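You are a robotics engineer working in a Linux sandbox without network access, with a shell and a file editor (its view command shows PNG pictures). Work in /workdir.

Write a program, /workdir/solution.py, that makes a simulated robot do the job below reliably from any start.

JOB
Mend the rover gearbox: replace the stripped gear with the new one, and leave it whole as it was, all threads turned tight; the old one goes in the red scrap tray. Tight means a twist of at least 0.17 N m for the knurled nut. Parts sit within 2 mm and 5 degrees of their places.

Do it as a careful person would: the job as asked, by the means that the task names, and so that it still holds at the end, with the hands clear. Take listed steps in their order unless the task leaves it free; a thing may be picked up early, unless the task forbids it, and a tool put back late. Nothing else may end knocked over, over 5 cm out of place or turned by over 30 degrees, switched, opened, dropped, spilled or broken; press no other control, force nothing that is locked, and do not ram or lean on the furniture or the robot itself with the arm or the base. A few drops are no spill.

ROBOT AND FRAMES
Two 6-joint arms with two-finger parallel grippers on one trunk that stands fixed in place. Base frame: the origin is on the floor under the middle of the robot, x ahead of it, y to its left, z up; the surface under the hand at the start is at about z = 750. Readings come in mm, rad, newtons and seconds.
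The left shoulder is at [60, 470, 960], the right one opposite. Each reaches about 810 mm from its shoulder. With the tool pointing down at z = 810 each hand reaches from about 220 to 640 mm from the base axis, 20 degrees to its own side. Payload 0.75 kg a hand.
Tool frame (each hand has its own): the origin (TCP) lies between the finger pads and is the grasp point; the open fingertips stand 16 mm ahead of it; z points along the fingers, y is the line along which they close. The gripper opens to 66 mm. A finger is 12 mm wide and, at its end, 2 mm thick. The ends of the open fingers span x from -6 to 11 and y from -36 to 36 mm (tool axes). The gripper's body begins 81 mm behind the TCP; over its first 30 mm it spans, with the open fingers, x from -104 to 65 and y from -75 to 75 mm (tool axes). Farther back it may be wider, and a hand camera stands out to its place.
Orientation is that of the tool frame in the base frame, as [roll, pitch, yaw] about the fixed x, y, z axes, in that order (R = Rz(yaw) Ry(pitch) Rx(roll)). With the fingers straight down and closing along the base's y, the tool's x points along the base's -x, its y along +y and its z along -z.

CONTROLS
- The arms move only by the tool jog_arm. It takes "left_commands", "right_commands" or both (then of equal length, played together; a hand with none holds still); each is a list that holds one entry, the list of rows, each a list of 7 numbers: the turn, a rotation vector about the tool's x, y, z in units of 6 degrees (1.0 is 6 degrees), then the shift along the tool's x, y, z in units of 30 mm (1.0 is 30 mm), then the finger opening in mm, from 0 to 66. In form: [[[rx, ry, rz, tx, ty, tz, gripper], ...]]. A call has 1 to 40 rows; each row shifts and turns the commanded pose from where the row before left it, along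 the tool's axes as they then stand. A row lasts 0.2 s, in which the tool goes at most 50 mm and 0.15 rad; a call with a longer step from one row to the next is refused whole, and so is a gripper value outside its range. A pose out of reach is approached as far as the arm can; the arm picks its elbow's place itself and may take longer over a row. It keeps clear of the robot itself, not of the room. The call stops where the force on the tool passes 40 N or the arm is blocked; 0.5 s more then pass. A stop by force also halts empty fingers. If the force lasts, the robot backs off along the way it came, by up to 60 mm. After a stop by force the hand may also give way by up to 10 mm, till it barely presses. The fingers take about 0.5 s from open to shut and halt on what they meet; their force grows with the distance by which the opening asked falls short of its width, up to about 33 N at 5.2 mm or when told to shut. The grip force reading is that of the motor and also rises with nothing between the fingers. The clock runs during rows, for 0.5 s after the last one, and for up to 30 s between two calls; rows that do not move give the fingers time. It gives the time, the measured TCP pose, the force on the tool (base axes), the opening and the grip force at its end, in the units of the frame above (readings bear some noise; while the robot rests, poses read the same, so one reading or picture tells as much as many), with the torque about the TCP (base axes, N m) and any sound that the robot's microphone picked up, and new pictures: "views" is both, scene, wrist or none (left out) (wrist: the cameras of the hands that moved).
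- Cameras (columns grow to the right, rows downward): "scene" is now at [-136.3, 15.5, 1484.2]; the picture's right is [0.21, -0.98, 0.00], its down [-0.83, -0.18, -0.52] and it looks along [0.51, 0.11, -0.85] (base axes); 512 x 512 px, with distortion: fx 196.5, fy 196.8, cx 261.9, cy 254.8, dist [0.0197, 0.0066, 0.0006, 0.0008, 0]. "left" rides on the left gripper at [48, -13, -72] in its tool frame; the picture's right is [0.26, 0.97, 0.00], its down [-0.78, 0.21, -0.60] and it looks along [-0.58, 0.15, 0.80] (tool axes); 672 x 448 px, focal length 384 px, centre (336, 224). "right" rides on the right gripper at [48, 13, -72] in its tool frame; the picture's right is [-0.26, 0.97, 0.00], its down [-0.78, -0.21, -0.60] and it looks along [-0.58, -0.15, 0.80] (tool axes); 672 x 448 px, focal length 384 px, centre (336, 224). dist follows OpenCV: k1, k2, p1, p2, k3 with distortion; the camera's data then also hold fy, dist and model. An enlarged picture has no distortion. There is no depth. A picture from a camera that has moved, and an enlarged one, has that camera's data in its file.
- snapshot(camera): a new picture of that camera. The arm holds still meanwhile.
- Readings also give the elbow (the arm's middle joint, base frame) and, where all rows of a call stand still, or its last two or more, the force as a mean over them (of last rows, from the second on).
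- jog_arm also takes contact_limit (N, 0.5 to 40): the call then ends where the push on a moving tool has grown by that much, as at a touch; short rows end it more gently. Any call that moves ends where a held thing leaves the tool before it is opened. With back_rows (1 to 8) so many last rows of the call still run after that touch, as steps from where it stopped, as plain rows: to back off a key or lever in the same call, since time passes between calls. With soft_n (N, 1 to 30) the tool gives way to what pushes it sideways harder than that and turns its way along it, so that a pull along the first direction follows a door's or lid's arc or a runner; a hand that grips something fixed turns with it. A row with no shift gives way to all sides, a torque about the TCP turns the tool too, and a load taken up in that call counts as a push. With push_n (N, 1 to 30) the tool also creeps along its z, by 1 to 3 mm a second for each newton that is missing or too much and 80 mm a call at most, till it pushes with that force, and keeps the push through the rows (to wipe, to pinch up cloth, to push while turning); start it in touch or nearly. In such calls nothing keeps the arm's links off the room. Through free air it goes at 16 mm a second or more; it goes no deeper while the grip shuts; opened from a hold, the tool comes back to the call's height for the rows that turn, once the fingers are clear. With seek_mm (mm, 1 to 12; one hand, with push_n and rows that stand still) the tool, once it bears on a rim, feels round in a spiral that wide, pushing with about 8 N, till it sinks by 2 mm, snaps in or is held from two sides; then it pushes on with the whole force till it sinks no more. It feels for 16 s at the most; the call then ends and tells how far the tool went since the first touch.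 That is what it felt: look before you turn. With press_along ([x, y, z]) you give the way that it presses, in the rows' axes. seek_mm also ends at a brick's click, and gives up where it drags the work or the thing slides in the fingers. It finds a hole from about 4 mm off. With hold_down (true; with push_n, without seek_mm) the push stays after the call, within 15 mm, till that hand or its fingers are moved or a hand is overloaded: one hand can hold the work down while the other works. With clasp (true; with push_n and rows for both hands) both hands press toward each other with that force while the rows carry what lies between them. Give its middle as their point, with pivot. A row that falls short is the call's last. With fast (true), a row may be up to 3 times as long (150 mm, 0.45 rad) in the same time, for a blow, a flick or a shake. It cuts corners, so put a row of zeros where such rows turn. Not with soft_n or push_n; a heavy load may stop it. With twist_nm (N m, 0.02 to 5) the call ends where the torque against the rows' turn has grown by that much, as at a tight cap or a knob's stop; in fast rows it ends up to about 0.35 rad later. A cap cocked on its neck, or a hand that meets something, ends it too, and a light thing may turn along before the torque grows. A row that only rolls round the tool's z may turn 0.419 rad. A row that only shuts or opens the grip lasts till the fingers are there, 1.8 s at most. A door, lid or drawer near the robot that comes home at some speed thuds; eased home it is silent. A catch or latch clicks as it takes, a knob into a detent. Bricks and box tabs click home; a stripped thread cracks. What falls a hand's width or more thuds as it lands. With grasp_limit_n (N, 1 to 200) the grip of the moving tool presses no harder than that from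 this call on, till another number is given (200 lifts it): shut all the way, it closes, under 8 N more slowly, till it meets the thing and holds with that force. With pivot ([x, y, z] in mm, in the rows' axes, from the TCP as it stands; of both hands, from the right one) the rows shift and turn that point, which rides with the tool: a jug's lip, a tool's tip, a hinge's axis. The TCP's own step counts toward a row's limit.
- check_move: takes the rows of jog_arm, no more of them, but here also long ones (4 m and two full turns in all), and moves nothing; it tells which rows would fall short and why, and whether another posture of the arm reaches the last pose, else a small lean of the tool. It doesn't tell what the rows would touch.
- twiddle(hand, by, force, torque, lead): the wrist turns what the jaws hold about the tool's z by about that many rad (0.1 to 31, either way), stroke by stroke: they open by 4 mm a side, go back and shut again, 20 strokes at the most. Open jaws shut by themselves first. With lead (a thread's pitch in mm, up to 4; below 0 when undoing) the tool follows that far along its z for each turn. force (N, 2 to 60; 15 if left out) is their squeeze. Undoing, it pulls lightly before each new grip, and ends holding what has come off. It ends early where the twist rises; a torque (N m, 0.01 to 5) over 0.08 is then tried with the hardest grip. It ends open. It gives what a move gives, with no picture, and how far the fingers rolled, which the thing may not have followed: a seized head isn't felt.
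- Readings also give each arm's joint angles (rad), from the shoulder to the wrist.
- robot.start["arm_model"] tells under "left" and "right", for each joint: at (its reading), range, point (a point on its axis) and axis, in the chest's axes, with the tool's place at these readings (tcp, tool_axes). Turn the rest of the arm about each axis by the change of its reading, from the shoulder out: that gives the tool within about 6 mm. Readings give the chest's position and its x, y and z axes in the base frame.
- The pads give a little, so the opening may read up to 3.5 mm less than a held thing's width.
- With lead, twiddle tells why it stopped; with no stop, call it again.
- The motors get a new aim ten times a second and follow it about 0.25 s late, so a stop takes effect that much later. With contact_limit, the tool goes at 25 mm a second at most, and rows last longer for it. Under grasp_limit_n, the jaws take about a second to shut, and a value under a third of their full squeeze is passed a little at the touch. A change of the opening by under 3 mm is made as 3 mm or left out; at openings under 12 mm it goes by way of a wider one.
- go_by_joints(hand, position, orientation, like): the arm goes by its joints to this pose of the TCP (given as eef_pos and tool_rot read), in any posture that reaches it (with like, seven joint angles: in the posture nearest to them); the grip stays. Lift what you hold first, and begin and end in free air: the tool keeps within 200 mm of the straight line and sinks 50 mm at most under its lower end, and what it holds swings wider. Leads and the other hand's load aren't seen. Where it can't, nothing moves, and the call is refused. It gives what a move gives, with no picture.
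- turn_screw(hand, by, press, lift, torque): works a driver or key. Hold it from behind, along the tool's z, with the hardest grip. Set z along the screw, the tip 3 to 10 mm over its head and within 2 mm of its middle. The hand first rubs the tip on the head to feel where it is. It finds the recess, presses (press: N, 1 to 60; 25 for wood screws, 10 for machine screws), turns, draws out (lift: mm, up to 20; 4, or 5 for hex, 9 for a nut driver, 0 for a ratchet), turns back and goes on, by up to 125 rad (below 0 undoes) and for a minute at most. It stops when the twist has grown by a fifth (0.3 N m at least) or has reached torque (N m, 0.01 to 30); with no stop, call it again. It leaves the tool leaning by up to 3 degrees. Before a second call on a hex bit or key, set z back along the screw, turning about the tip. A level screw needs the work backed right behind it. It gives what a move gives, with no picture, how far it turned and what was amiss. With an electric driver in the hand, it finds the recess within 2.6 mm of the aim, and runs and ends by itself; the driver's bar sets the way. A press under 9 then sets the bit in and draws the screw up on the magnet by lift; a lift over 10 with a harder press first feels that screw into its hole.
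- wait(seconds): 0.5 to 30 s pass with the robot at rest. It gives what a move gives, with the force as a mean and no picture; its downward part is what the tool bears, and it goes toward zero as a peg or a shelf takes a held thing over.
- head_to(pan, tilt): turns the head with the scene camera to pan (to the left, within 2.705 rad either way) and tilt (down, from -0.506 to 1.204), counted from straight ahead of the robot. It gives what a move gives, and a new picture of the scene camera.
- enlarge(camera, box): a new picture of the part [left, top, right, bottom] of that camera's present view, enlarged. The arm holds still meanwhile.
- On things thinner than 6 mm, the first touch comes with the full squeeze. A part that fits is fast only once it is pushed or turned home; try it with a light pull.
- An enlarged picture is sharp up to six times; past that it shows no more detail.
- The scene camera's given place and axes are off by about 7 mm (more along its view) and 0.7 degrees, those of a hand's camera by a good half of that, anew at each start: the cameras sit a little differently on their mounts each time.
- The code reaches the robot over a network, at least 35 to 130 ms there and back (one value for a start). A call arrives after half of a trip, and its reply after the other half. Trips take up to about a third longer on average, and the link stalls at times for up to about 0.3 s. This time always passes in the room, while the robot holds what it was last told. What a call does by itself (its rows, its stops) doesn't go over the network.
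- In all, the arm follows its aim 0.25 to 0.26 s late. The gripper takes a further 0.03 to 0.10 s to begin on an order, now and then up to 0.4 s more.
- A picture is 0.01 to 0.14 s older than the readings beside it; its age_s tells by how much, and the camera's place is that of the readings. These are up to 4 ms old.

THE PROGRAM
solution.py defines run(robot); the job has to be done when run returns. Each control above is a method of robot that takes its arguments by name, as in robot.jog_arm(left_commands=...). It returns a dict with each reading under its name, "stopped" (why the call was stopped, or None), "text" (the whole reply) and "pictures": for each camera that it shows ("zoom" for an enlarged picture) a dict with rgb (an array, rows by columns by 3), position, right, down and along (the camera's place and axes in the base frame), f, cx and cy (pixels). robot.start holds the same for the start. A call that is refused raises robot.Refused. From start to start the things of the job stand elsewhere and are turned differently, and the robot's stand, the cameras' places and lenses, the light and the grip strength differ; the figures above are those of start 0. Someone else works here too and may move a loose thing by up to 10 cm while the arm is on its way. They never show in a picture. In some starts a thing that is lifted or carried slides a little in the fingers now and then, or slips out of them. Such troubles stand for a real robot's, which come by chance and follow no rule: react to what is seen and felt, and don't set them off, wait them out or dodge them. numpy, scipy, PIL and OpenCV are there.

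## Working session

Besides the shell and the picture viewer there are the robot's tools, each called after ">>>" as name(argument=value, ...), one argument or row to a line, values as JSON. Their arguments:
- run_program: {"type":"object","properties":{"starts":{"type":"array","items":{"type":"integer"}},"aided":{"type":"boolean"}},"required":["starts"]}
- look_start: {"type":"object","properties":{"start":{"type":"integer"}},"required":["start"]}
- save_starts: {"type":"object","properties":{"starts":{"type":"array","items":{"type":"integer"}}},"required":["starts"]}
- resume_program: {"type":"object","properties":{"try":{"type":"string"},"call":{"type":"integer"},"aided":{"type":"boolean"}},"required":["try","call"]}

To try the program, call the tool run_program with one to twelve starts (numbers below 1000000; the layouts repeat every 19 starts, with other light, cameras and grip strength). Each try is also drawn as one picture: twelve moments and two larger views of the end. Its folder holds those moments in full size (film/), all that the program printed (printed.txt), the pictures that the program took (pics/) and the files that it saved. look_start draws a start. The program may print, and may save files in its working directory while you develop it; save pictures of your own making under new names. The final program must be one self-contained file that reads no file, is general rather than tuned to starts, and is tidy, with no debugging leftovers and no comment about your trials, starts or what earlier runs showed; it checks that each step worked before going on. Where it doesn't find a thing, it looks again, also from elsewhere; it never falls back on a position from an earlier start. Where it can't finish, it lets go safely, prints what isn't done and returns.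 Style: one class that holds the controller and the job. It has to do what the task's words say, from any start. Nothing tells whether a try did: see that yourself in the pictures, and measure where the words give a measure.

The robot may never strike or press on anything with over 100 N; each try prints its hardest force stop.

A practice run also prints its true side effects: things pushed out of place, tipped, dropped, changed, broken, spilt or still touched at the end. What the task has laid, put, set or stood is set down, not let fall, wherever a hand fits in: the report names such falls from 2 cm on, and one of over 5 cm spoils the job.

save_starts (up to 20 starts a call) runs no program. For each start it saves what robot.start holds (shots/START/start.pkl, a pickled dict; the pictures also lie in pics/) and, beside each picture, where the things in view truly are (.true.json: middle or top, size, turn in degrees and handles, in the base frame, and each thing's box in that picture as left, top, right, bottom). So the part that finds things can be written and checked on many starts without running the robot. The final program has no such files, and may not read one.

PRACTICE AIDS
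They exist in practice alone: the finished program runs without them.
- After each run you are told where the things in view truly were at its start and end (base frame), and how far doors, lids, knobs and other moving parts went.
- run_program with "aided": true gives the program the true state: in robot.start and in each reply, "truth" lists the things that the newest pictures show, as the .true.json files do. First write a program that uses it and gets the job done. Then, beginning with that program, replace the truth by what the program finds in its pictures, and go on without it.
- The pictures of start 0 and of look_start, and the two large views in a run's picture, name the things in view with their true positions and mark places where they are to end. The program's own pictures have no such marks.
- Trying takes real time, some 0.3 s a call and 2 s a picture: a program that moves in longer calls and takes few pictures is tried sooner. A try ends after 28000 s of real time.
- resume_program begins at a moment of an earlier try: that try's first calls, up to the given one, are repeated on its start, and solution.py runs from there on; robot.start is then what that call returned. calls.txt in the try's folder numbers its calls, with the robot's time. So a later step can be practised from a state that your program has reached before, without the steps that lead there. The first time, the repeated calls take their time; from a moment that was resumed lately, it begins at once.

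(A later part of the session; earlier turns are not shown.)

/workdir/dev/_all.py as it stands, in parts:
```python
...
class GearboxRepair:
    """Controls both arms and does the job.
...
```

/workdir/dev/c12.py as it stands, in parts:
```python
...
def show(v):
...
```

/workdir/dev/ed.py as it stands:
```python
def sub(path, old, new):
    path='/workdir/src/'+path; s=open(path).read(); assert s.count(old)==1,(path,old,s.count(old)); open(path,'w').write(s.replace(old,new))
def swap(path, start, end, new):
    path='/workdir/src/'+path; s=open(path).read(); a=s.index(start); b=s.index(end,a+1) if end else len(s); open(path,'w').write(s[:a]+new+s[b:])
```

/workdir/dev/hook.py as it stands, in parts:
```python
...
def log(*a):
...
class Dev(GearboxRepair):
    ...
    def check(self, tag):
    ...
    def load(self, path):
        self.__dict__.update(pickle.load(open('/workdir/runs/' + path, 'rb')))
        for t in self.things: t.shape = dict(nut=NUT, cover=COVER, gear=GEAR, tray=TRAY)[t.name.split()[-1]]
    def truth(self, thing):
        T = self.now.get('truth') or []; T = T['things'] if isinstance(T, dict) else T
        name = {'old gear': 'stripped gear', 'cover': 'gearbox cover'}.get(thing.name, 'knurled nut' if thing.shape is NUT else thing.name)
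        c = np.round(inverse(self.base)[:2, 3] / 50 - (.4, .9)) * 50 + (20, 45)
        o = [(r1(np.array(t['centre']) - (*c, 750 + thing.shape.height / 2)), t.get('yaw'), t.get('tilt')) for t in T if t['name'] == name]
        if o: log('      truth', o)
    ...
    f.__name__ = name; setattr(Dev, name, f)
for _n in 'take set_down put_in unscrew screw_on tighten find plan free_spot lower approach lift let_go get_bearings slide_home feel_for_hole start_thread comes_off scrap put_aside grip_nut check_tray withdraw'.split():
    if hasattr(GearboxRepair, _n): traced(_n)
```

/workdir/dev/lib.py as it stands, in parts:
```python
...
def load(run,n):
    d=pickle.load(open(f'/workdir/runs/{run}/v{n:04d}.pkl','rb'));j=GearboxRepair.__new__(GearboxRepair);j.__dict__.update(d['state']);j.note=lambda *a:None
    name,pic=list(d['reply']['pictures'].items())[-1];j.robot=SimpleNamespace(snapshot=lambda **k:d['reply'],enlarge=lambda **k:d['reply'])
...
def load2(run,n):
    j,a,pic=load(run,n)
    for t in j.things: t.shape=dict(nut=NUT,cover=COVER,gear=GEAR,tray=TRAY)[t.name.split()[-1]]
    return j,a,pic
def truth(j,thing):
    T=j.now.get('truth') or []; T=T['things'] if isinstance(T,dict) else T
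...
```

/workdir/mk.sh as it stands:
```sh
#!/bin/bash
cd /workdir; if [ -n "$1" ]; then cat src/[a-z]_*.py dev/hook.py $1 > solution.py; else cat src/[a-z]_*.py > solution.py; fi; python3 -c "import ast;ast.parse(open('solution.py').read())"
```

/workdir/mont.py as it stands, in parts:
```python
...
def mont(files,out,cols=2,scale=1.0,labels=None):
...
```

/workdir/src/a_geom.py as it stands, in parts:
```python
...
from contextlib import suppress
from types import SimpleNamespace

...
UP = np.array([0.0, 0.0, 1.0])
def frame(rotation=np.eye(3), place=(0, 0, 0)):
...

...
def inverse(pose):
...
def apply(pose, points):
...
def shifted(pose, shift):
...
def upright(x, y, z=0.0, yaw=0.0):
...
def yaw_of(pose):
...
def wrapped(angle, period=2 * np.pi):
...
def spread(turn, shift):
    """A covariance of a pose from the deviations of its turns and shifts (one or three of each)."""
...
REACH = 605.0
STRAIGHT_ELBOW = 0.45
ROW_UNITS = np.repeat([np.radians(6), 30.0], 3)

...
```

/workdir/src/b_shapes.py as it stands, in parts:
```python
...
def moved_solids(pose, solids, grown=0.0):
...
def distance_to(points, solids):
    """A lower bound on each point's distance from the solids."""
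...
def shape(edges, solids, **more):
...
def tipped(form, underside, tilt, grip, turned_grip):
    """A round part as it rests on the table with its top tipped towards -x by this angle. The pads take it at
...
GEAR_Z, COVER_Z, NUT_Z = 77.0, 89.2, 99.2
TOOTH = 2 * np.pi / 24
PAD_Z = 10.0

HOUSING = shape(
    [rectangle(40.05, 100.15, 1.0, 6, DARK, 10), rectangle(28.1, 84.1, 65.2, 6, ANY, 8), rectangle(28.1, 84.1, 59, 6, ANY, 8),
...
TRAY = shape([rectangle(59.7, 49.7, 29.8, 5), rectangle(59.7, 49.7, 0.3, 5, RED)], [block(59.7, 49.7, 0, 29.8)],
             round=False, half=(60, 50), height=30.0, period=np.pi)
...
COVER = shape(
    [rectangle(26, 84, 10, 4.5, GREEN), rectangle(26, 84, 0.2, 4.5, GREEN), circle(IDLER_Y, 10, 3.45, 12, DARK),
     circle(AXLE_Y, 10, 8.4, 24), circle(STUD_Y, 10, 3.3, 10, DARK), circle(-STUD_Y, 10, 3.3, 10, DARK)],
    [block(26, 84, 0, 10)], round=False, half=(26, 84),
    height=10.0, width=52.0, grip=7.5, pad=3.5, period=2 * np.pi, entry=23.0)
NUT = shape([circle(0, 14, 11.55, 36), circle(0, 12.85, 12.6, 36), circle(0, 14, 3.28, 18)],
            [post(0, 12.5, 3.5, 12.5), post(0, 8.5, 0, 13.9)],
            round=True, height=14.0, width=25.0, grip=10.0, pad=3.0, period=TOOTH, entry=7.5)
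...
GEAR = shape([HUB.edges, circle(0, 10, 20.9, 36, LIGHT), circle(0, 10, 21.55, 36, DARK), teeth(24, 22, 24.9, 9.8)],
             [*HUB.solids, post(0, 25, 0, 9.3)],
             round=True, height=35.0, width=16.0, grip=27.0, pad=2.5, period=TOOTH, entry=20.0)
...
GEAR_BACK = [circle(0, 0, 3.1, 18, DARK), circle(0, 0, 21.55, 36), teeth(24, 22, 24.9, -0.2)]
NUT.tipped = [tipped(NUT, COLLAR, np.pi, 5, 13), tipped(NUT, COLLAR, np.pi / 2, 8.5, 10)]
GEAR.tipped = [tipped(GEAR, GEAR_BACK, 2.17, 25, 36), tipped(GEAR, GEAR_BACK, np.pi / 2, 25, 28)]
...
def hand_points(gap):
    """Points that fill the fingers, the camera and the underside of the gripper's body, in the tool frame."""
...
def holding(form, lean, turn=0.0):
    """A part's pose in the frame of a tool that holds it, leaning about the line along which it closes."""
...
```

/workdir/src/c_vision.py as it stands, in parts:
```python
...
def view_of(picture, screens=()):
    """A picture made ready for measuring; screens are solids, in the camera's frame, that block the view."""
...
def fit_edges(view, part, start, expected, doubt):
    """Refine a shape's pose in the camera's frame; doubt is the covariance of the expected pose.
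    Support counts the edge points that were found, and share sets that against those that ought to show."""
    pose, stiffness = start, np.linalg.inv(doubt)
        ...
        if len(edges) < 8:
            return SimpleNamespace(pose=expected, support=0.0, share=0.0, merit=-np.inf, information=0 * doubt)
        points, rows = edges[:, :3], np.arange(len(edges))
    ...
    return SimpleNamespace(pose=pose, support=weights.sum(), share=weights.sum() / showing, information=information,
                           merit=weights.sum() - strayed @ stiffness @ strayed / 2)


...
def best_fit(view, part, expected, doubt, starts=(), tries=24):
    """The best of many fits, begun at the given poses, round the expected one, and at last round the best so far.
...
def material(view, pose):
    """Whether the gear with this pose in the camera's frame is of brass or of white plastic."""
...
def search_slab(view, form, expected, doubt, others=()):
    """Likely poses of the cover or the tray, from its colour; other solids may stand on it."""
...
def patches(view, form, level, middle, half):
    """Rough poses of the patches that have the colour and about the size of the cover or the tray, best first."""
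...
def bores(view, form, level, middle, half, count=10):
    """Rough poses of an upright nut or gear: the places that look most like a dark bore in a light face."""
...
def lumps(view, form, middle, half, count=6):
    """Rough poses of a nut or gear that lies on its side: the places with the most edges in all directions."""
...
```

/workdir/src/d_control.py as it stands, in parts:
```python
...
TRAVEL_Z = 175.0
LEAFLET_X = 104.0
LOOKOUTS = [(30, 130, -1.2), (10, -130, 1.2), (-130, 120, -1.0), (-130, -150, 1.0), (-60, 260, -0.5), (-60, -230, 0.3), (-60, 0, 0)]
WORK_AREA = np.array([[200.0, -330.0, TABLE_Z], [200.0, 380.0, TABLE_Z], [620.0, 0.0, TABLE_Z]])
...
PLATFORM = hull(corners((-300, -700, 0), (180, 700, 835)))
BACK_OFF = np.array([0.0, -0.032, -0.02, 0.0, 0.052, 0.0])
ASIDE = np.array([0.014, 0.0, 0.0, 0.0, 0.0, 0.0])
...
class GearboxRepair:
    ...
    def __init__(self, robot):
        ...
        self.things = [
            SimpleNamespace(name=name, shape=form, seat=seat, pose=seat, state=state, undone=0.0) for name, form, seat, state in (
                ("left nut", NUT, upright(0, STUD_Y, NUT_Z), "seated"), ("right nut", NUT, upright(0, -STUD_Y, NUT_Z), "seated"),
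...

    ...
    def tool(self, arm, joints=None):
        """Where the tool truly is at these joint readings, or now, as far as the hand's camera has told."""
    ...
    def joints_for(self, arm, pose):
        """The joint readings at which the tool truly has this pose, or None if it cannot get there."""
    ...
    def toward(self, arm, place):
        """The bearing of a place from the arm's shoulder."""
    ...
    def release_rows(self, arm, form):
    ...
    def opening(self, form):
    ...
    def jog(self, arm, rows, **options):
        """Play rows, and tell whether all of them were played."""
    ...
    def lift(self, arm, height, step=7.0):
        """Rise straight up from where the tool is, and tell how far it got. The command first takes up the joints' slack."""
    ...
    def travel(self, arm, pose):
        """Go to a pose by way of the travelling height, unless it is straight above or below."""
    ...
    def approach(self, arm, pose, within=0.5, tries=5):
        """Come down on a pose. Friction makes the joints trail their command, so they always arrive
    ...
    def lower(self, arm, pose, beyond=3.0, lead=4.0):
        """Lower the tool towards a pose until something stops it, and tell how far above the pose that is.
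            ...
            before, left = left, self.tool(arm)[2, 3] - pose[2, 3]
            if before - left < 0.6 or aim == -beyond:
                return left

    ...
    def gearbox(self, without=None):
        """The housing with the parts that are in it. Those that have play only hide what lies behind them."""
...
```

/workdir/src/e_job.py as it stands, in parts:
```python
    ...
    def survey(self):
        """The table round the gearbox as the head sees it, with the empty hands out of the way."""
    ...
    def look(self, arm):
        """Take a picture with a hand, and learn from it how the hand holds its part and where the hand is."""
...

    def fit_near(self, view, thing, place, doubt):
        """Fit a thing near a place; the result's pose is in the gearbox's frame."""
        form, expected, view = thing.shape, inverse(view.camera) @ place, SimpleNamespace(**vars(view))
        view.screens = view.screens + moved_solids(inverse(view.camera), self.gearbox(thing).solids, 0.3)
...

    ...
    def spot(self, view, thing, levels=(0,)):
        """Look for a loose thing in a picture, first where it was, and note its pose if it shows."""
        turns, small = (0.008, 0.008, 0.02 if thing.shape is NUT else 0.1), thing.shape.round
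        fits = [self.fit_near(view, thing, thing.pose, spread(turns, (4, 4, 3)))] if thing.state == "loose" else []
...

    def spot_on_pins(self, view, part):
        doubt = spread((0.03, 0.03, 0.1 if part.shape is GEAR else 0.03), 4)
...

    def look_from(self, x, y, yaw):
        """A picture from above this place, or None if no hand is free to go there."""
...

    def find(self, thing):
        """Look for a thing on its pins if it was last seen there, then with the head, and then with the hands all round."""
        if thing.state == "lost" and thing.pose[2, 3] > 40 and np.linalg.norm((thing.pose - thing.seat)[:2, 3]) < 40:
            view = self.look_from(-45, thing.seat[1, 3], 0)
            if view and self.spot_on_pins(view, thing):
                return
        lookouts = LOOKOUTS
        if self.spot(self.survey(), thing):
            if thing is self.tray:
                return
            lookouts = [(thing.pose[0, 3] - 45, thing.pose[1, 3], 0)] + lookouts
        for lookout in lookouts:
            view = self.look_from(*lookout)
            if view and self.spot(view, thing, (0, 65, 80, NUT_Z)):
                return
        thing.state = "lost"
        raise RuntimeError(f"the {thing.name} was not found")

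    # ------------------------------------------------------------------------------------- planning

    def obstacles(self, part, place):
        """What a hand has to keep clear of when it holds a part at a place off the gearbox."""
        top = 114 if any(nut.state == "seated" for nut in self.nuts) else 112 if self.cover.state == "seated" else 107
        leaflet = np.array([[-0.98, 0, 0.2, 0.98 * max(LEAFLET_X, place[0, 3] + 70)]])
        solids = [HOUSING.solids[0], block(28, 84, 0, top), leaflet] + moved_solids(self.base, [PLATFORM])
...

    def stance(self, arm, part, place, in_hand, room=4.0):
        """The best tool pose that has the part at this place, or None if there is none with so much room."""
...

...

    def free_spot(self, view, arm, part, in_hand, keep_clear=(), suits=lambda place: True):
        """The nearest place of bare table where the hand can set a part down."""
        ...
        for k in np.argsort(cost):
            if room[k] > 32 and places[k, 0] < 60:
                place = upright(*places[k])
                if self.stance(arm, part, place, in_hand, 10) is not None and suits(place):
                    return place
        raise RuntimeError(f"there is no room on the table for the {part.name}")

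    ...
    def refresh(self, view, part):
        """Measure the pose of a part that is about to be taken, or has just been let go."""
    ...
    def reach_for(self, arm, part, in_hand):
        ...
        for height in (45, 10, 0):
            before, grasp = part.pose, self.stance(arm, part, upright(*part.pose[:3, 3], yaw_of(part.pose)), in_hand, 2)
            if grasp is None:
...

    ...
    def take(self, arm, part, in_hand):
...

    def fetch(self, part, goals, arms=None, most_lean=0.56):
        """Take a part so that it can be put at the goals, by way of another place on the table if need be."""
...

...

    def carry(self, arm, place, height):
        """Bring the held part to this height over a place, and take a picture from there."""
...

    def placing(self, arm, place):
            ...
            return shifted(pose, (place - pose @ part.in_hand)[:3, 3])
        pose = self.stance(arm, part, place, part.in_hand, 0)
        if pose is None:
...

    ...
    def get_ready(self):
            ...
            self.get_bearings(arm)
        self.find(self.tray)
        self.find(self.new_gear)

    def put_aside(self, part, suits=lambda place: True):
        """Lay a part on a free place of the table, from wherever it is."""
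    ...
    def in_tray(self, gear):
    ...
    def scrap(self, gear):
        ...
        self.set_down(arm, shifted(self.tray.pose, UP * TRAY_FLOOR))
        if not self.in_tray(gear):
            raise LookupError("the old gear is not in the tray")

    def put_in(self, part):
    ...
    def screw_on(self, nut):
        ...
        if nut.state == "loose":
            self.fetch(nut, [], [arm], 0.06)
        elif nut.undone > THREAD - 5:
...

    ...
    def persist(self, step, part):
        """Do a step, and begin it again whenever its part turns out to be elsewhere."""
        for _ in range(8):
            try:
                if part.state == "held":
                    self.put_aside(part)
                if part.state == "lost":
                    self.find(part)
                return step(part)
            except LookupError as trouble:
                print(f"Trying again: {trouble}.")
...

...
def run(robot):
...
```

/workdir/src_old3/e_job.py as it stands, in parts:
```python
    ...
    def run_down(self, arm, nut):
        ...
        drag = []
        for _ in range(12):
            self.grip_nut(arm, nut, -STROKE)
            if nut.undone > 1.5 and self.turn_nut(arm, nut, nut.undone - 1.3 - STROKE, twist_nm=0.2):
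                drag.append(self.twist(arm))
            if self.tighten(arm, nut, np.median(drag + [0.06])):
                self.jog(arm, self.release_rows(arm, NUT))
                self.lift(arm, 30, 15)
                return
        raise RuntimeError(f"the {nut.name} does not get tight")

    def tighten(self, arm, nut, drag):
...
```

```bash
cd /workdir/dev && export OMP_NUM_THREADS=1 OPENBLAS_NUM_THREADS=1 && python3 - <<'E'
from ed import *
swap('e_job.py','    def fit_near(','    def spot_on_pins(','''    def among_others(self, view, thing):
        """The view with all other things as screens, so that none of them is taken for this one."""
        solids = self.gearbox(thing).solids
        for other in self.things:
            if other.state == "loose" and other not in (thing, self.tray):
                solids = solids + moved_solids(other.pose, other.shape.solids, 2.0)
        return SimpleNamespace(**{**vars(view), "screens": view.screens + moved_solids(inverse(view.camera), solids, 0.3)})

    def fit_near(self, view, thing, place, doubt, form=None, tries=24):
        """Fit a thing near a place; the result's pose is in the gearbox's frame."""
        form, expected, view = form or thing.shape, inverse(view.camera) @ place, self.among_others(view, thing)
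        fit = best_fit(view, form, expected, doubt, () if form.round else search_slab(view, form, expected, doubt), tries)
        enough = fit.support > (12 if form is TRAY and fit.share > 0.7 else 0.15 * len(form.edges))
        fit.good = enough and fit.share > (0.28 if form.round or view.from_head else 0.35)
        if fit.good and form is GEAR:
            fit.good = material(view, fit.pose) == ("brass" if thing is self.old_gear else "plastic")
        fit.shape, fit.pose = form, view.camera @ fit.pose
        if view.from_head:
            eye = view.camera[:3, 3]
            fit.pose[:3, 3] = eye + (fit.pose[:3, 3] - eye) * eye[2] / (eye[2] - fit.pose[2, 3])
        return fit

    def candidates(self, view, thing, form, level):
        """Rough poses at which a thing of this shape may be resting at this level."""
        view, middle = self.among_others(view, thing), (-40, 40) if view.from_head else view.camera[:2, 3]
        if not form.round:
            places, step = patches(view, form, level, middle, 400)[:3], np.pi
        elif form.period == TOOTH:
            places, step = bores(view, form, level, middle, 350), TOOTH
        else:
            places, step = lumps(view, form, middle, 350), np.pi / 6
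        return [place @ upright(0, 0, 0, yaw) for place in places for yaw in np.arange(0, form.period - 0.1, step)
                if place[0, 3] < LEAFLET_X + 20 and (not level or (abs(place[:2, 3]) < (30, 86)).all())]

    def search(self, view, thing, forms, levels=(0,)):
        """All good fits of a thing in a picture."""
        fits = []
        for form, level in product(forms, levels):
            shift, tries = ((12, 12, 6), 24) if not form.round else ((2, 2, 4), 24) if form.period == TOOTH else ((5, 5, 2), 6)
            for place in self.candidates(view, thing, form, level):
                fits.append(self.fit_near(view, thing, place, spread((0.008, 0.008, 0.15), shift), form, tries))
        return [fit for fit in fits if fit.good and fit.evidence > 5]

    def note(self, thing, fits):
        """Take the best of the fits for the pose of a loose thing, and tell whether there was one."""
        fits = [fit for fit in fits if fit.good]
        if fits:
            fit = max(fits, key=lambda each: each.evidence)
            thing.state, thing.shape, thing.pose = "loose", fit.shape, upright(*fit.pose[:3, 3], yaw_of(fit.pose))
        return bool(fits)

    def spot(self, view, thing):
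        """Measure a loose thing anew. The long edges of a moved cover or tray may still fit where it was."""
        fits = [self.fit_near(view, thing, thing.pose, spread((0.008, 0.008, 0.1), (4, 4, 3)))]
        if not thing.shape.round and fits[0].share < 0.6:
            fits += self.search(view, thing, [thing.shape])
        return self.note(thing, fits)

''')
swap('e_job.py','    def find(','    # ----','''    def find(self, thing):
        """Look for a thing on its pins if it was last seen there, then with the head, and then with the hands all round."""
        thing.shape, last = thing.kind, thing.pose
        if thing.state == "lost" and last[2, 3] > 40 and np.linalg.norm((last - thing.seat)[:2, 3]) < 40:
            view = self.look_from(-45, thing.seat[1, 3], 0)
            if view and self.spot_on_pins(view, thing):
                return
        sightings = sorted(self.search(self.survey(), thing, [thing.kind]), key=lambda fit: -fit.evidence)
        if thing is self.tray and self.note(thing, sightings):
            return
        standing = [form for form in (thing.kind, *thing.kind.tipped) if form.period == TOOTH or not form.round]
        lying, fits = [form for form in thing.kind.tipped if form.period != TOOTH], []
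        likely = [fit.pose for fit in sightings[:2]] + [last]
        for lookout in [(place[0, 3] - 45, place[1, 3], 0) for place in likely] + LOOKOUTS:
            view = self.look_from(*lookout)
            for forms, levels in ((standing, (0, 65, 80, NUT_Z)), (lying, (0,))) if view else ():
                fits += self.search(view, thing, forms, levels)
                if any(fit.evidence > 11 for fit in fits) and self.note(thing, fits):
                    return
        if not self.note(thing, fits):
            thing.state = "lost"
            raise RuntimeError(f"the {thing.name} was not found")

''')
swap('e_job.py','    def stance(','    def free_spot(','''    def stance(self, arm, part, place, in_hand, room=4.0, spare=6.0):
        """The best tool pose that has the part at this place, with so much room round the hand and reach to spare, or None."""
        form, bearing = part.shape, self.toward(arm, place[:3, 3])
        poses = [place @ upright(0, 0, 0, yaw) @ inverse(in_hand) for yaw in np.arange(0, 6.2, form.period)]
        seated = place[2, 3] > 40
        outward = spare * np.array([np.cos(bearing), np.sin(bearing), 0]) + UP * (form.entry + 6 if seated else 12)
        hand, solids, best = hand_points(self.opening(form)), self.obstacles(part, place), None
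        for pose in sorted(poses, key=lambda each: abs(wrapped(yaw_of(each) - bearing))):
            joints = self.joints_for(arm, shifted(pose, outward))
            if joints is not None and joints[4] > STRAIGHT_WRIST + spare / 100 and abs(joints[3]) < 1.6 + spare / 100:
                clearance = np.inf if seated else distance_to(apply(pose, hand), solids).min()
                if clearance > room:
                    best, room = pose, clearance + 1
                if clearance > 14:
                    break
        return best

    def plan(self, part, places, arms=None, leans=LEANS):
        """The arm and the first hold, by these leans, with which a part can be held at each of these places."""
        for lean, arm in product(leans, arms or self.arms):
            for turn in (-np.pi / 2 * arm.side, np.pi / 2 * arm.side) if part is self.cover else (np.pi * (lean < 0),):
                in_hand = holding(part.shape, lean, turn)
                if len(arm.sights) > 1 and all(self.stance(arm, part, place, in_hand) is not None for place in places):
                    return arm, in_hand
        return None, None

''')
sub('e_job.py','''            if room[k] > 32 and places[k, 0] < 60:
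                place = upright(*places[k])
                if self.stance(arm, part, place, in_hand, 10) is not None and suits(place):
                    return place
''','''            for yaw in (0,) if part.shape is part.kind else self.toward(arm, places[k]) + np.array([1.3, -1.3]):
                place = upright(*places[k], yaw)
                if room[k] > 32 and places[k, 0] < 60 and self.stance(arm, part, place, in_hand, 10) is not None and suits(place):
                    return place
''')
sub('e_job.py','''yaw_of(part.pose)), in_hand, 2)''','''yaw_of(part.pose)), in_hand, 0, -10)''')
sub('e_job.py','''self.stance(arm, part, place, part.in_hand, 0)''','''self.stance(arm, part, place, part.in_hand, -2, -3 if place is part.seat else -15)''')
swap('e_job.py','    def fetch(','    def carry(','''    def fetch(self, part, goals, arms=None, leans=LEANS):
        """Take a part so that it can be put at the goals, by way of another place on the table if need be."""
        arm, in_hand = self.plan(part, [part.pose, *goals], arms, leans)
        if arm is None:
            self.put_aside(part, lambda place: self.plan(part, [place, *goals], arms, leans)[0] is not None)
            raise LookupError(f"the {part.name} has to be taken anew")
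        self.take(arm, part, in_hand)
        return arm

    def turn_up(self, part):
        """Give a part that has tipped over a quarter turn: the hand takes it leaning one way and sets it down leaning the other."""
        view, arm = self.survey(), self.fetch(part, [], leans=ASLANT)
        camera_up = part.in_hand[0, 2] < 0
        in_hand = holding(part.shape, ASLANT[camera_up.item()] * -1, np.pi * camera_up)
        pose = self.stance(arm, part, self.free_spot(view, arm, part, in_hand), in_hand)
        pose = shifted(pose, UP * (part.shape.turned_grip - part.shape.grip))
        self.travel(arm, shifted(pose, UP * 40))
        self.approach(arm, shifted(pose, UP * 15), 3)
        self.lower(arm, pose, 14)
        self.release(arm, "lost")

    def release(self, arm, state):
        part, pose = arm.held, self.tool(arm) @ arm.held.in_hand
        arm.held, part.state, part.pose = None, state, upright(*pose[:3, 3], yaw_of(pose))
        self.jog(arm, self.release_rows(arm, part.shape))
        self.lift(arm, 35, 15)

    def let_go(self, arm, state):
        """Open the fingers, rise clear of the part and see how it has come to rest."""
        part = arm.held
        self.release(arm, state)
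        self.refresh(self.look(arm), part)

''')
sub('e_job.py','self.fetch(nut, [], [arm], 0.06)','self.fetch(nut, [], [arm], LEANS[:3])')
sub('e_job.py','''        for _ in range(8):
            try:
                if part.state == "held":
                    self.put_aside(part)
                if part.state == "lost":
                    self.find(part)
                return step(part)
''','''        for _ in range(12):
            try:
                if part.state == "held":
                    self.put_aside(part)
                if part.state == "lost":
                    self.find(part)
                if part.shape is part.kind or (part is self.old_gear and self.in_tray(part)):
                    return step(part)
                self.turn_up(part)
''')
sub('e_job.py','''        self.find(self.tray)
        arm = self.fetch(gear,''','''        self.find(self.tray)
        if self.in_tray(gear) and (gear.shape is not GEAR or self.plan(gear, [gear.pose])[0] is None):
            return
        arm = self.fetch(gear,''')
sub('e_job.py','''        if not self.in_tray(gear):
            self.scrap(gear)
''','''        if not self.in_tray(gear):
            self.persist(self.scrap, gear)
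''')
sub('d_control.py','name=name, shape=form, seat','name=name, kind=form, shape=form, seat')
sub('d_control.py','BACK_OFF =','''LEANS = np.arange(0, 0.56, 0.025)
ASLANT = (-0.72, 0.72)
BACK_OFF =''')
sub('d_control.py','''            if before - left < 0.6 or aim == -beyond:''','''            if before - left < 0.6 or aim == -beyond or self.now[arm.name + "_ft_force"][2] > 5 + 2.5 * lead:''')
sub('d_control.py','LEAFLET_X = 104.0\n','')
sub('b_shapes.py','PAD_Z = 10.0\n','PAD_Z = 10.0\nLEAFLET_X = 104.0\n')
sub('a_geom.py','STRAIGHT_ELBOW = 0.45\n','STRAIGHT_ELBOW, STRAIGHT_WRIST = 0.45, 0.25\n')
sub('a_geom.py','from types','from itertools import product\nfrom types')
sub('c_vision.py','''    Support counts the edge points that were found, and share sets that against those that ought to show."""''','''    Support counts the edge points that were found, share sets that against those that ought to show,
    and evidence is the support beyond what chance would give."""''')
sub('c_vision.py','share=0.0, merit=-np.inf,','share=0.0, evidence=0.0, merit=-np.inf,')
sub('c_vision.py','''                           merit=weights.sum() - strayed''','''                           evidence=weights.sum() - showing / 4, merit=weights.sum() - strayed''')
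E
python3 - <<'E'
from lib import *
for l,t in ((-.72,np.pi),(.72,0)):
    h=holding(NUT.tipped[1],l,t); print(h.round(2)); print('lowest hand point',apply(inverse(h),hand_points(45))[:,2].min().round(1), apply(inverse(h),hand_points(45)[hand_points(45)[:,2]<-30])[:,2].min().round(1),'tool origin',inverse(h)[:3,3].round(1),'z',inverse(h)[:3,2].round(2))
for f in NUT.tipped+GEAR.tipped:
    print(round(f.height,1),round(f.grip,1),len(f.edges),[apply(inverse(holding(f,l,t)),hand_points(45))[:,2].min().round(1) for l,t in ((-.72,np.pi),(.72,0))])
E
cat fake.py
```

```text
[[ 0.75 -0.    0.66 -5.28]
 [-0.   -1.    0.    0.  ]
 [ 0.66 -0.   -0.75 19.44]
 [ 0.    0.    0.    1.  ]]
lowest hand point 5.1 10.4 tool origin [-8.8  0.  18.1] z [ 0.66 -0.   -0.75]
[[-0.75  0.   -0.66 11.28]
 [ 0.    1.    0.    0.  ]
 [ 0.66  0.   -0.75 19.44]
 [ 0.    0.    0.    1.  ]]
lowest hand point 4.5 20.8 tool origin [-4.3  0.  22. ] z [ 0.66  0.   -0.75]
14.0 9.0 228 [np.float64(1.6), np.float64(0.9)]
25.1 12.6 228 [np.float64(5.1), np.float64(4.5)]
45.8 11.9 392 [np.float64(4.4), np.float64(3.8)]
48.3 24.2 392 [np.float64(16.8), np.float64(16.1)]
# dry check of planning on saved head pictures
from lib import *
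from d1 import *
for s in D:
    j=GearboxRepair(SimpleNamespace(start=D[s]['start']))
    c=truth(s,'gearbox cover','near')[0]['centre'];j.base=inverse(upright(c[0],c[1],750))
    for a in j.arms:a.base=j.base;a.sights=[0,0]
    v=view_of(D[s]['wide']['pictures']['zoom']);v.camera=j.base@v.camera;v.from_head=True
    t0=time.time();o=[j.spot(v,j.tray),j.spot(v,j.new_gear),j.new_gear.pose[:2,3].round()]
    if not o[1]: j.new_gear.pose=upright(66,71);j.new_gear.state='loose'
    try:
        ca,ch=j.plan(j.cover,[j.cover.pose]);cs=j.free_spot(v,ca,j.cover,ch);o+=[ca.name[0],round(np.degrees(tilt_of(ch))),cs[:2,3].round()]
        for nut in j.nuts:
            a=j.nut_arm(nut);nut.pose=j.free_spot(v,a,nut,holding(NUT,0),[(cs,COVER)]);nut.state='loose';o+=[a.name[0],round(np.degrees(tilt_of(j.over_stud(a,nut.seat,STROKE))),1),round(j.roll_of(a,j.reaching(a,j.over_stud(a,nut.seat,-STROKE))),2),nut.pose[:2,3].round()]
        j.cover.pose=j.free_spot(v,ca,j.cover,ch);j.cover.state='loose';o+=[j.cover.pose[:2,3].round()]
        for p,g in ((j.old_gear,shifted(j.tray.pose,UP*4)),(j.new_gear,j.new_gear.seat)):
            a,h=j.plan(p,[p.pose,g]);o+=[a and (a.name[0],round(np.degrees(tilt_of(h))),round(np.degrees(yaw_of(j.stance(a,p,p.pose,h)))))]
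    except RuntimeError as e:o.append(e)
    print(s%19,*o,round(time.time()-t0,1))
```

```bash
cd /workdir/dev && export OMP_NUM_THREADS=1 OPENBLAS_NUM_THREADS=1 && python3 - <<'E'
from ed import *
sub('e_job.py','''        camera_up = part.in_hand[0, 2] < 0
        in_hand = holding(part.shape, ASLANT[camera_up.item()] * -1, np.pi * camera_up)
''','''        in_hand = holding(part.shape, np.copysign(ASLANT[1], part.in_hand[0, 2]))
''')
sub('e_job.py','other not in (thing, self.tray)','other is not thing and other is not self.tray')
sub('b_shapes.py','np.pi, 5, 13)','np.pi, 3.5, 13)')
s=open('fake.py').read().replace('j.spot(v,j.tray),j.spot(v,j.new_gear)','j.note(j.tray,j.search(v,j.tray,[TRAY])),j.note(j.new_gear,j.search(v,j.new_gear,[GEAR]))'); open('fake.py','w').write(s)
s=open('hook.py').read()
s=s.replace('''    def fit_near(self, view, thing, place, doubt):
        f = GearboxRepair.fit_near(self, view, thing, place, doubt)
        if f.share > .2: log(self.ncall, ' fit', thing.name, 'OK' if f.good else '--', round(f.support), round(f.share, 2),''','''    def fit_near(self, view, thing, place, doubt, form=None, tries=24):
        f = GearboxRepair.fit_near(self, view, thing, place, doubt, form, tries)
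        if f.share > (.2 if tries > 6 else .3): log(self.ncall, ' fit', thing.name + ('' if f.shape is thing.kind else '/' + str([f.shape is x for x in thing.kind.tipped].index(True))), 'OK' if f.good else '--', round(f.support), round(f.share, 2),''')
s=s.replace('''        for t in self.things: t.shape = dict(nut=NUT, cover=COVER, gear=GEAR, tray=TRAY)[t.name.split()[-1]]''','''        for t in self.things:
            t.kind = dict(nut=NUT, cover=COVER, gear=GEAR, tray=TRAY)[t.name.split()[-1]]
            t.shape = min([t.kind] + t.kind.tipped, key=lambda f: abs(f.grip - t.shape.grip) if hasattr(f, 'grip') else 0)''')
s=s.replace("'knurled nut' if thing.shape is NUT","'knurled nut' if thing.kind is NUT").replace("check_tray withdraw'","check_tray withdraw turn_up'")
open('hook.py','w').write(s)
s=open('lib.py').read()
s=s.replace('''    for t in j.things: t.shape=dict(nut=NUT,cover=COVER,gear=GEAR,tray=TRAY)[t.name.split()[-1]]''','''    for t in j.things:
        t.kind=dict(nut=NUT,cover=COVER,gear=GEAR,tray=TRAY)[t.name.split()[-1]]
        t.shape=min([t.kind]+t.kind.tipped,key=lambda f:abs(f.grip-t.shape.grip) if hasattr(f,'grip') else 0)''').replace("j.note=lambda *a:None","pass").replace("thing.shape is NUT","thing.kind is NUT")
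open('lib.py','w').write(s)
E
python3 fake.py 2>&1 | cut -c1-200
cat > t21.py <<'E'
# search offline: t21.py run call thing
from lib import *
def show(run,n,name,forms=None):
    j,a,pic=load2(run,n); t=[t for t in j.things if t.name==name][0]
    if a: v=j.look(a)
    else: v=view_of(pic); v.camera=j.base@v.camera; v.from_head=True
    F=[t.kind]+t.kind.tipped; t.state='lost'; o=[]
    for k,f in enumerate(F):
        if not a and k: break
        t0=time.time(); fits=sorted(j.search(v,t,[f],(0,65,80,NUT_Z) if f.period==TOOTH and a else (0,)),key=lambda f:-f.evidence)
        o.append(f'{k}({time.time()-t0:.0f}s):'+' '.join(f'{x.evidence:.0f}/{x.share:.2f}{x.pose[:3,3].round().astype(int).tolist()}'+(f'y{np.degrees(yaw_of(x.pose)):.0f}' if f.period>1 else '') for x in fits[:2]))
    print(run[-2:],n,'T',[x[:2].round().tolist() for x in truth(j,t)],*o,flush=True)
if __name__=='__main__':
    for n in sys.argv[3:]: show(sys.argv[1],int(n),sys.argv[2])
E
(python3 t21.py 019_start52 "left nut" 76 78 352 > /tmp/a.txt; python3 t21.py 019_start74 "left nut" 282 284 286 >> /tmp/a.txt) & python3 t21.py 019_start56 "left nut" 281 284 286 289 301 304 307 325 328 334 >/tmp/b.txt; wait; cat /tmp/a.txt /tmp/b.txt
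```

```text
0 True True [ -42. -245.] l 0 [-116.  154.] l 0.0 -2.9 [-104.   10.] l 0.0 -2.9 [-32. 286.] [-116.  166.] ('l', 0, -45) ('r', 21, 46) 4.0
1 True True [-146. -153.] l 0 [-80. 214.] l 0.0 -2.9 [ 16. 322.] l 0.0 -2.9 [-104.   70.] [-80. 214.] ('r', 3, 60) ('r', 3, -175) 3.6
2 True True [-92.  68.] l 6 [-116.  226.] l 0.0 -2.9 [-164.   10.] r 4.6 -2.9 [-152. -110.] [-116.  226.] ('r', 19, 45) ('l', 9, -36) 3.0
3 True True [-88.  10.] l 0 [-116.  166.] l 0.0 -2.9 [-32. 286.] l 0.0 -2.9 [-140.  -62.] [-116.  166.] ('r', 21, 60) ('l', 0, -20) 3.9
4 True True [-90. -34.] l 0 [-92. 202.] l 0.0 -2.9 [  4. 310.] l 0.0 -2.9 [-104.   70.] [-80. 214.] ('r', 3, 60) ('l', 0, -21) 2.8
5 True True [-71.  38.] l 0 [-80. 202.] l 0.0 -2.9 [ 16. 310.] l 0.0 -2.9 [-104.  -26.] [-80. 202.] ('r', 3, 60) ('l', 0, 1) 3.4
6 True False [0. 0.] l 0 [-116.  154.] l 0.0 -2.9 [-104.   -2.] l 0.0 -2.9 [-128.  -74.] [-116.  154.] ('l', 19, -45) ('l', 0, 180) 3.6
7 True True [-121.   65.] l 0 [-80. 214.] l 0.0 -2.9 [-164.  154.] l 5.3 -2.9 [-164.  226.] [-80. 214.] ('l', 11, -45) ('l', 0, -90) 3.6
8 True True [-92. -31.] l 0 [-68. 214.] l 0.0 -2.9 [ 28. 322.] l 0.0 -2.9 [ -92. -122.] [-68. 214.] ('r', 3, 60) ('l', 0, -24) 6.0
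9 True True [-115.  -53.] l 0 [-128.  106.] l 0.0 -2.9 [-44. 154.] l 0.0 -2.9 [-152. -134.] [-128.  106.] ('l', 10, -30) ('l', 0, -172) 3.5
10 True True [-148.    8.] l 6 [-116.  166.] l 0.0 -2.9 [-92. 322.] r 4.6 -2.9 [-140.  -86.] [-116.  166.] ('r', 19, 45) ('l', 9, -58) 3.6
11 True True [-88. -38.] l 0 [-116.  154.] l 0.0 -2.9 [-140. -110.] l 0.0 -2.9 [-152.   10.] [-116.  154.] ('r', 21, 60) ('l', 0, -12) 4.1
12 True True [-50. 132.] l 0 [-140.  154.] l 0.0 -2.9 [-44. 286.] r 0.0 -2.9 [-104. -122.] [-140.  154.] ('r', 10, 60) ('l', 0, -48) 2.9
13 True True [-123.  -44.] l 0 [-116.  154.] l 0.0 -2.9 [-32. 286.] l 0.0 -2.9 [ 52. 310.] [-116.  154.] ('l', 17, -45) ('l', 0, -95) 2.9
14 True True [-90.  42.] l 0 [-152.  178.] l 0.0 -2.9 [-68. 154.] l 0.0 -2.9 [-68. 274.] [-152.  178.] ('l', 6, -45) ('l', 0, -15) 2.9
15 True True [-75. -38.] l 0 [-116.  154.] l 0.0 -2.9 [-20. 298.] l 5.3 -2.9 [-152.   10.] [-116.  154.] ('l', 27, -45) ('l', 0, -7) 4.0
16 True True [-97.  43.] l 0 [-80. 202.] l 0.0 -2.9 [-128.  -38.] l 0.0 -2.9 [-128. -122.] [-80. 202.] ('l', 20, -45) ('l', 0, -27) 4.5
17 True True [-147.   30.] l 0 [-92. 226.] l 0.0 -2.9 [  4. 334.] r 0.0 -2.9 [-104.  -98.] [-92. 226.] ('r', 0, 60) ('r', 0, -3) 2.9
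18 True True [ -95. -222.] l 6 [-116.  154.] l 0.0 -2.9 [-104.   -2.] r 4.6 -2.9 [-104. -134.] [-116.  154.] ('r', 19, 45) ('r', 19, 38) 3.0
52 76 T [] 0(1s):17/0.44[24, 284, 0] 11/0.42[21, -89, 0]
52 78 T [] 0(1s):10/0.36[15, 286, -1] 1(1s):19/0.38[16, 286, -1] 2(8s):17/0.38[14, 286, 0]y4 14/0.36[14, 286, 0]y15
52 352 T [] 0(1s):6/0.32[23, 287, -3] 1(1s):35/0.46[24, 287, -2] 2(8s):
74 282 T [[-2.0, 327.0], [-90.0, -123.0]] 0(1s):22/0.49[-3, 328, 0] 5/0.34[19, -240, 0]
74 284 T [[-2.0, 327.0], [-90.0, -123.0]] 0(1s):15/0.41[-3, 329, -1] 1(1s):5/0.29[-2, 329, 0] 2(8s):
74 286 T [[-2.0, 327.0], [-90.0, -123.0]] 0(1s):19/0.46[-1, 327, -2] 1(1s): 2(6s):
56 281 T [[-191.0, -22.0], [-88.0, -134.0]] 0(1s):9/0.35[-189, -19, 1] 1(1s):9/0.30[-188, -19, 5] 2(8s):16/0.44[-304, 36, 0]y86 11/0.31[-263, -64, -1]y-70
56 284 T [[-191.0, -22.0], [-88.0, -134.0]] 0(1s):11/0.41[-87, -133, 0] 9/0.38[-190, -21, 0]
56 286 T [[-191.0, -22.0], [-88.0, -134.0]] 0(1s): 1(1s): 2(8s):
56 289 T [[-191.0, -22.0], [-88.0, -134.0]] 0(0s): 1(0s): 2(8s):7/0.29[74, -123, 0]y13
56 301 T [[-191.0, -22.0], [-88.0, -134.0]] 0(0s): 1(0s): 2(8s):6/0.28[74, -123, 0]y12
56 304 T [[-191.0, -22.0], [-88.0, -134.0]] 0(0s): 1(0s): 2(7s):14/0.32[68, 173, 0]y-17 8/0.30[66, 176, 0]y13
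56 307 T [[-191.0, -22.0], [-88.0, -134.0]] 0(0s): 1(0s): 2(7s):
56 325 T [[-191.0, -22.0], [-88.0, -134.0]] 0(0s): 1(0s): 2(7s):14/0.35[-31, -184, -1]y-30 7/0.30[-23, -191, 1]y-176
56 328 T [[-191.0, -22.0], [-88.0, -134.0]] 0(0s): 1(0s): 2(8s):14/0.33[-20, -149, 0]y109 10/0.31[-21, -146, -1]y-71
56 334 T [[-191.0, -22.0], [-88.0, -134.0]] 0(0s): 1(0s): 2(7s):8/0.31[96, -242, 2]y-9
```

```bash
cd /workdir && grep -n "CHECK" runs/019_start52/log.txt && sed -n '1,3p;348,352p' runs/019_start52/calls.txt | cut -c1-120; cat dev/e5.py | head -20; cat > dev/e7.py <<'E'
def resume(robot, ck):
    j = Dev.__new__(Dev); j.robot = robot; j.load(ck); j.now.update({k: v for k, v in robot.start.items() if k != 'pictures'}); return j
def tour(j, t, dx=((-45,0,0),(-130,60,-.6),(-100,-110,.7),(40,-90,1.3),(-160,0,0))):
    p = t.pose[:2, 3].copy()
    for x, y, yaw in dx:
        v = j.look_from(p[0] + x, p[1] + y, yaw); log(j.ncall, 'TOUR', v is not None); j.truth(t)
    j.survey()
def run(robot):
    j = resume(robot, '019_start52/ck_screw_on_left_nut.pkl'); n = j.nuts[0]
    try:
        n.state = 'lost'; j.find(n); log('found', n.shape.height, n.shape.grip)
        j.turn_up(n); tour(j, n); j.check('after')
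    except Exception: log(traceback.format_exc())
E
./mk.sh dev/e7.py
```

```text
23:CHECK take_off_left_nut call 19 t 37.6
148:CHECK take_off_right_nut call 78 t 167.9
308:CHECK take_off_cover call 169 t 351.5
359:CHECK scrap_old_gear call 195 t 391.3
473:CHECK put_in_new_gear call 250 t 476.7
562:CHECK put_in_cover call 294 t 553.8
672:CHECK screw_on_left_nut call 350 t 673.5
1 2.8 s jog_arm
2 5.6 s jog_arm
3 6.9 s head_to
348 672.1 s jog_arm
349 673.5 s jog_arm
350 673.6 s snapshot
351 678.4 s jog_arm
352 678.5 s snapshot
def resync(j, arm):
    n = arm.name
    r = j.call('go_by_joints', hand=n, position=j.now[n + '_eef_pos'], orientation=j.now[n + '_tool_rot'], like=j.now[n + '_joint angles'])
def run(robot):
    j = Dev.__new__(Dev); j.robot = robot; j.load('014_start3/ck_gear_held.pkl'); j.now.update({k: v for k, v in robot.start.items() if k != 'pictures'}); L, R = j.arms
    a, part = L, j.new_gear; GEAR.entry = 23.5
    try:
        for k, (off, seek) in enumerate([((0, 0), 3), ((1.2, 0), 3), ((0, -1.5), 5), ((-1.5, 1.5), 5), ((0, 0), 0), ((1, 1), 0)]):
            pose = j.line_up(a, shifted(part.seat, (*off, 0))); log('TRIAL', off, seek)
            if seek:
                r = j.call('jog_arm', left_commands=[j.grip_rows(a, 0, 3)], push_n=8, seek_mm=seek); log(r['text'].split('head pan')[1]); j.say(a, 'seek')
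                log('  above', j.tool(a)[2, 3] - pose[2, 3]); j.take_up_command(a)
                j.call('snapshot', camera='left'); j.truth(part)
                j.jog(a, j.grip_rows(a, 0, 1))
            else:
                j.move(a, shifted(pose, UP * 20), step=3)
                for i in range(6):
                    r0 = j.roll_of(a, a.goal); j.jog(a, j.roll_rows(a, r0 + .4) + j.roll_rows(a, r0 - .4) + j.roll_rows(a, r0))
                    if j.tool(a)[2, 3] - pose[2, 3] < 21.5: break
                j.lower(a, pose, 3, 5)
```

>>> resume_program(
  try="019_start52",
  call=350,
  aided=true,
)

```text
start 52: the program ran to its end; ended at 747 s after 38 calls; force stops 0; side effects: none; picture: runs/020_start52/film.png
truly, at the start (base frame, mm): double gear middle [420.0, 110.0, 827.0], turned -90.0 degrees; new gear middle [342.0, 138.0, 767.0], turned -127.0 degrees; gearbox cover middle [420.0, 95.0, 844.0], turned -90.0 degrees; knurled nut middle [420.0, 167.0, 856.0], turned -90.0 degrees; knurled nut middle [420.0, 23.0, 856.0], turned -90.0 degrees; stripped gear middle [422.0, 75.0, 844.0], turned -90.0 degrees; red scrap tray top [361.0, -67.0, 754.0], turned 134.0 degrees; scrap tray middle [361.0, -67.0, 765.0], turned 134.0 degrees; red jumper lead middle [461.0, 296.0, 752.0]; leaflet middle [622.0, 77.0, 883.0], turned -93.0 degrees; black jumper lead middle [405.0, 540.0, 752.0]
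truly, at the end (base frame, mm): double gear middle [420.0, 110.0, 827.0], turned -87.0 degrees; new gear middle [420.0, 75.0, 844.0], turned -93.0 degrees; gearbox cover middle [420.0, 96.0, 844.0], turned -90.0 degrees; knurled nut middle [333.0, 268.0, 762.0], turned 95.0 degrees; knurled nut middle [334.0, 441.0, 757.0], turned -78.0 degrees; stripped gear middle [362.0, -68.0, 771.0], turned -129.0 degrees; red scrap tray top [361.0, -67.0, 754.0], turned 134.0 degrees; black jumper lead middle [405.0, 540.0, 752.0]; red jumper lead middle [461.0, 296.0, 752.0]; scrap tray middle [361.0, -67.0, 765.0], turned 134.0 degrees
```

```bash
cd /workdir && export OMP_NUM_THREADS=1 OPENBLAS_NUM_THREADS=1; python3 dev/lg.py 020_start52 0 999 2 | cut -c1-150; cd dev; python3 - <<'E'
from lib import *
P=sorted(glob.glob('/workdir/runs/020_start52/v*.pkl')); ims=[];lab=[]
for p in P:
    d=pickle.load(open(p,'rb')); k,pic=list(d['reply']['pictures'].items())[-1]
    if k!='zoom': ims.append(pic['rgb'][:,:,::-1].copy()); lab.append(p[-8:-4])
mont(ims,'/workdir/pics/flip.png',3,.75,lab)
E
```

```text
## 350 find [left nut]
351 jog1 l [-5.4,0.7,156.9] m[-3.5,4.5,-18.1] tilt [0.2,16.6] roll 0.72 gap 65.9 F [-0.7,0.5,-2.6] 0.06
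352 jog18 l [-139.2,333.3,252.5] m[-0.7,1.8,-6.1] tilt [-1.1,2.7] roll -0.21 gap 65.9 F [2.2,-0.4,1.6] -0.07
353 fit left nut OK 40 0.44 [-86.3,345.6,0] yaw -6.1 tilt [0,0]
353 fit left nut OK 37 0.42 [23.9,283.8,0] yaw -5.2 tilt [-0,-0]
353 fit left nut -- 7 0.91 [91.6,-7.6,0] yaw 0 tilt [0,-0]
353 fit left nut OK 28 0.42 [20.8,-89,0] yaw -0 tilt [0,0]
353 fit left nut OK 26 0.29 [-41.7,83.6,0] yaw -0.1 tilt [0,-0]
354 jog2 l [-131.7,348,193.8] m[-0.4,2.5,-1.2] tilt [0.3,-0.4] roll -0.07 gap 65.9 F [0.7,-0.1,1.4] 0.01
355 fit left nut OK 43 0.51 [19.5,290.3,-2.7] yaw -1.9 tilt [-0,-0]
355 fit left nut/0 OK 68 0.42 [20.3,290.2,-0.7] yaw -3.3 tilt [0.1,-0]
found 14.000000000000004 10.500000000000002
## 355 turn_up [left nut]
356 jog2 l [-143.1,335.8,248.7] m[-4.6,4.2,-9.9] tilt [-1.9,2.1] roll -0.2 gap 65.9 F [0.3,0.8,-2.2] -0.05
## -> (left,41.3) 0 s
## 357 take [left,left nut,[-3.9,0,17.9]]
358 jog27 l [19.4,283.4,57.8] m[-0.4,2,-2.5] tilt [1.8,37.3] roll 0.75 gap 44.9 F [0.6,0.2,1] 0.02
359 fit left nut/0 OK 96 0.62 [25.1,284.7,-2] yaw -3.3 tilt [-0.1,-0.1]
360 jog7 l [24.4,272.6,23.2] m[2.1,-3.7,-0.8] tilt [11.9,35.5] roll 0.76 gap 44.9 F [0.6,-1.1,-0.2] 0.04
361 jog5 l [23,275.6,23.1] m[0.7,-0.7,-0.9] tilt [12.1,35.4] roll 0.75 gap 44.9 F [0.2,-0.2,1.3] -0.02
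362 fit left nut/0 OK 103 0.68 [25,283.6,-2.7] yaw -3.3 tilt [-0,-0]
363 jog5 l [21.7,275.4,13.7] m[-0.6,0.2,0.4] tilt [11.9,35.6] roll 0.74 gap 44.9 F [-0.2,-1.2,1] 0.04
364 jog3 l [22.6,274.9,13.3] m[-4.1,2.2,-5.5] tilt [12.2,35.4] roll 0.73 gap 23.8 F [0.4,-0.2,0.9] -0.02
365 jog4 l [28.6,272.7,34.6] m[-2.8,2.9,-9.7] tilt [12.9,35.2] roll 0.77 gap 23.8 F [1.8,-1.6,-3.3] 0.01
366 hold left nut OK 86 0.64 [2.8,0.03,9.6] tilt [37.4,0.6] T[33,282,21],-133,179 [-86,346,0],-78,0
## -> [-92,154,0] 0.1 s
368 jog45 l [-96.9,155.4,63.7] m[-0.6,1.8,1.2] tilt [38.2,3.2] roll -2.44 gap 23.8 F [-0.4,0.3,1.3] 0
369 jog9 l [-96.7,155.5,38.2] m[-0.4,1.9,0.7] tilt [38.1,2.9] roll -2.61 gap 23.8 F [-0.8,0.7,0.7] 0.04
370 jog2 l [-97.6,156.5,33.4] m[-1.3,2.9,-0.7] tilt [37.9,3.1] roll -2.62 gap 23.8 F [0.3,1,0.7] -0.02
371 jog2 l [-98.2,157,28.8] m[-1.8,3.4,-0.6] tilt [37.8,3.1] roll -2.64 gap 23.8 F [-1.1,1.1,1.4] -0.01
372 jog2 l [-98.7,157.4,23.5] m[-2.4,3.8,-1.4] tilt [37.7,3.2] roll -2.66 gap 23.8 F [-1.7,1.4,2.2] -0.03
373 jog2 l [-97.6,156.8,22.2] m[-1.2,3.2,2.7] tilt [38.1,3.1] roll -2.69 gap 23.7 F [-8.9,4.1,13.6] 0.01
374 jog1 l [-97.2,158.1,20.4] m[-0.9,4.5,2.2] tilt [38.2,3.4] roll -2.7 gap 23.7 F [-7.7,5.7,15.3] 0.01
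## -> lower -2.1
375 jog3 l [-95.8,157.3,21.4] m[-2.5,5.5,-3.2] tilt [38.3,3.6] roll -2.69 gap 45.4 F [-1,0.4,0.3] -0.02
376 jog6 l [-90.5,151,60.4] m[-0.8,4.3,-6] tilt [38.8,3.3] roll -2.48 gap 45.4 F [1.1,-1.4,-3.2] 0.04
377 jog31 l [-133,166.2,188] m[-5.5,6.8,-7] tilt [-0.1,0.4] roll -0.71 gap 45.4 F [1.3,-1.1,-1] 0.04
378 TOUR True T[-87,173,5],95,90 [-86,346,0],-78,0
379 jog6 l [-212.5,225.8,189.4] m[0,6.5,-5.6] tilt [0.5,-0.2] roll -0.18 gap 45.4 F [0.9,-1.3,0.7] 0.04
380 TOUR True T[-87,173,5],95,90 [-86,346,0],-78,0
381 jog12 l [-183.1,61.1,190.1] m[-0.6,11.8,-4.9] tilt [0.1,0.4] roll -1.73 gap 45.4 F [-0.5,2.2,0.1] -0.04
382 TOUR True T[-87,173,5],95,90 [-86,346,0],-78,0
383 jog6 l [-48,75.2,190.3] m[-5.5,5.8,-4.7] tilt [-0.3,0.1] roll -2.02 gap 45.4 F [-2.5,3,-0.7] -0.03
384 TOUR True T[-87,173,5],95,90 [-86,346,0],-78,0
385 jog12 l [-243.3,166.6,190.2] m[-0.9,7.2,-4.8] tilt [0.3,0] roll -1.05 gap 45.4 F [1.3,-2.1,0.1] 0.08
386 TOUR True T[-87,173,5],95,90 [-86,346,0],-78,0
387 jog7 l [-147.9,338.6,249.6] m[-9.2,7.1,-9.4] tilt [-1.7,2.1] roll -0.19 gap 65.9 F [-2.6,0.3,-0.9] 0.06
CHECK after call 388 t 746.5
```

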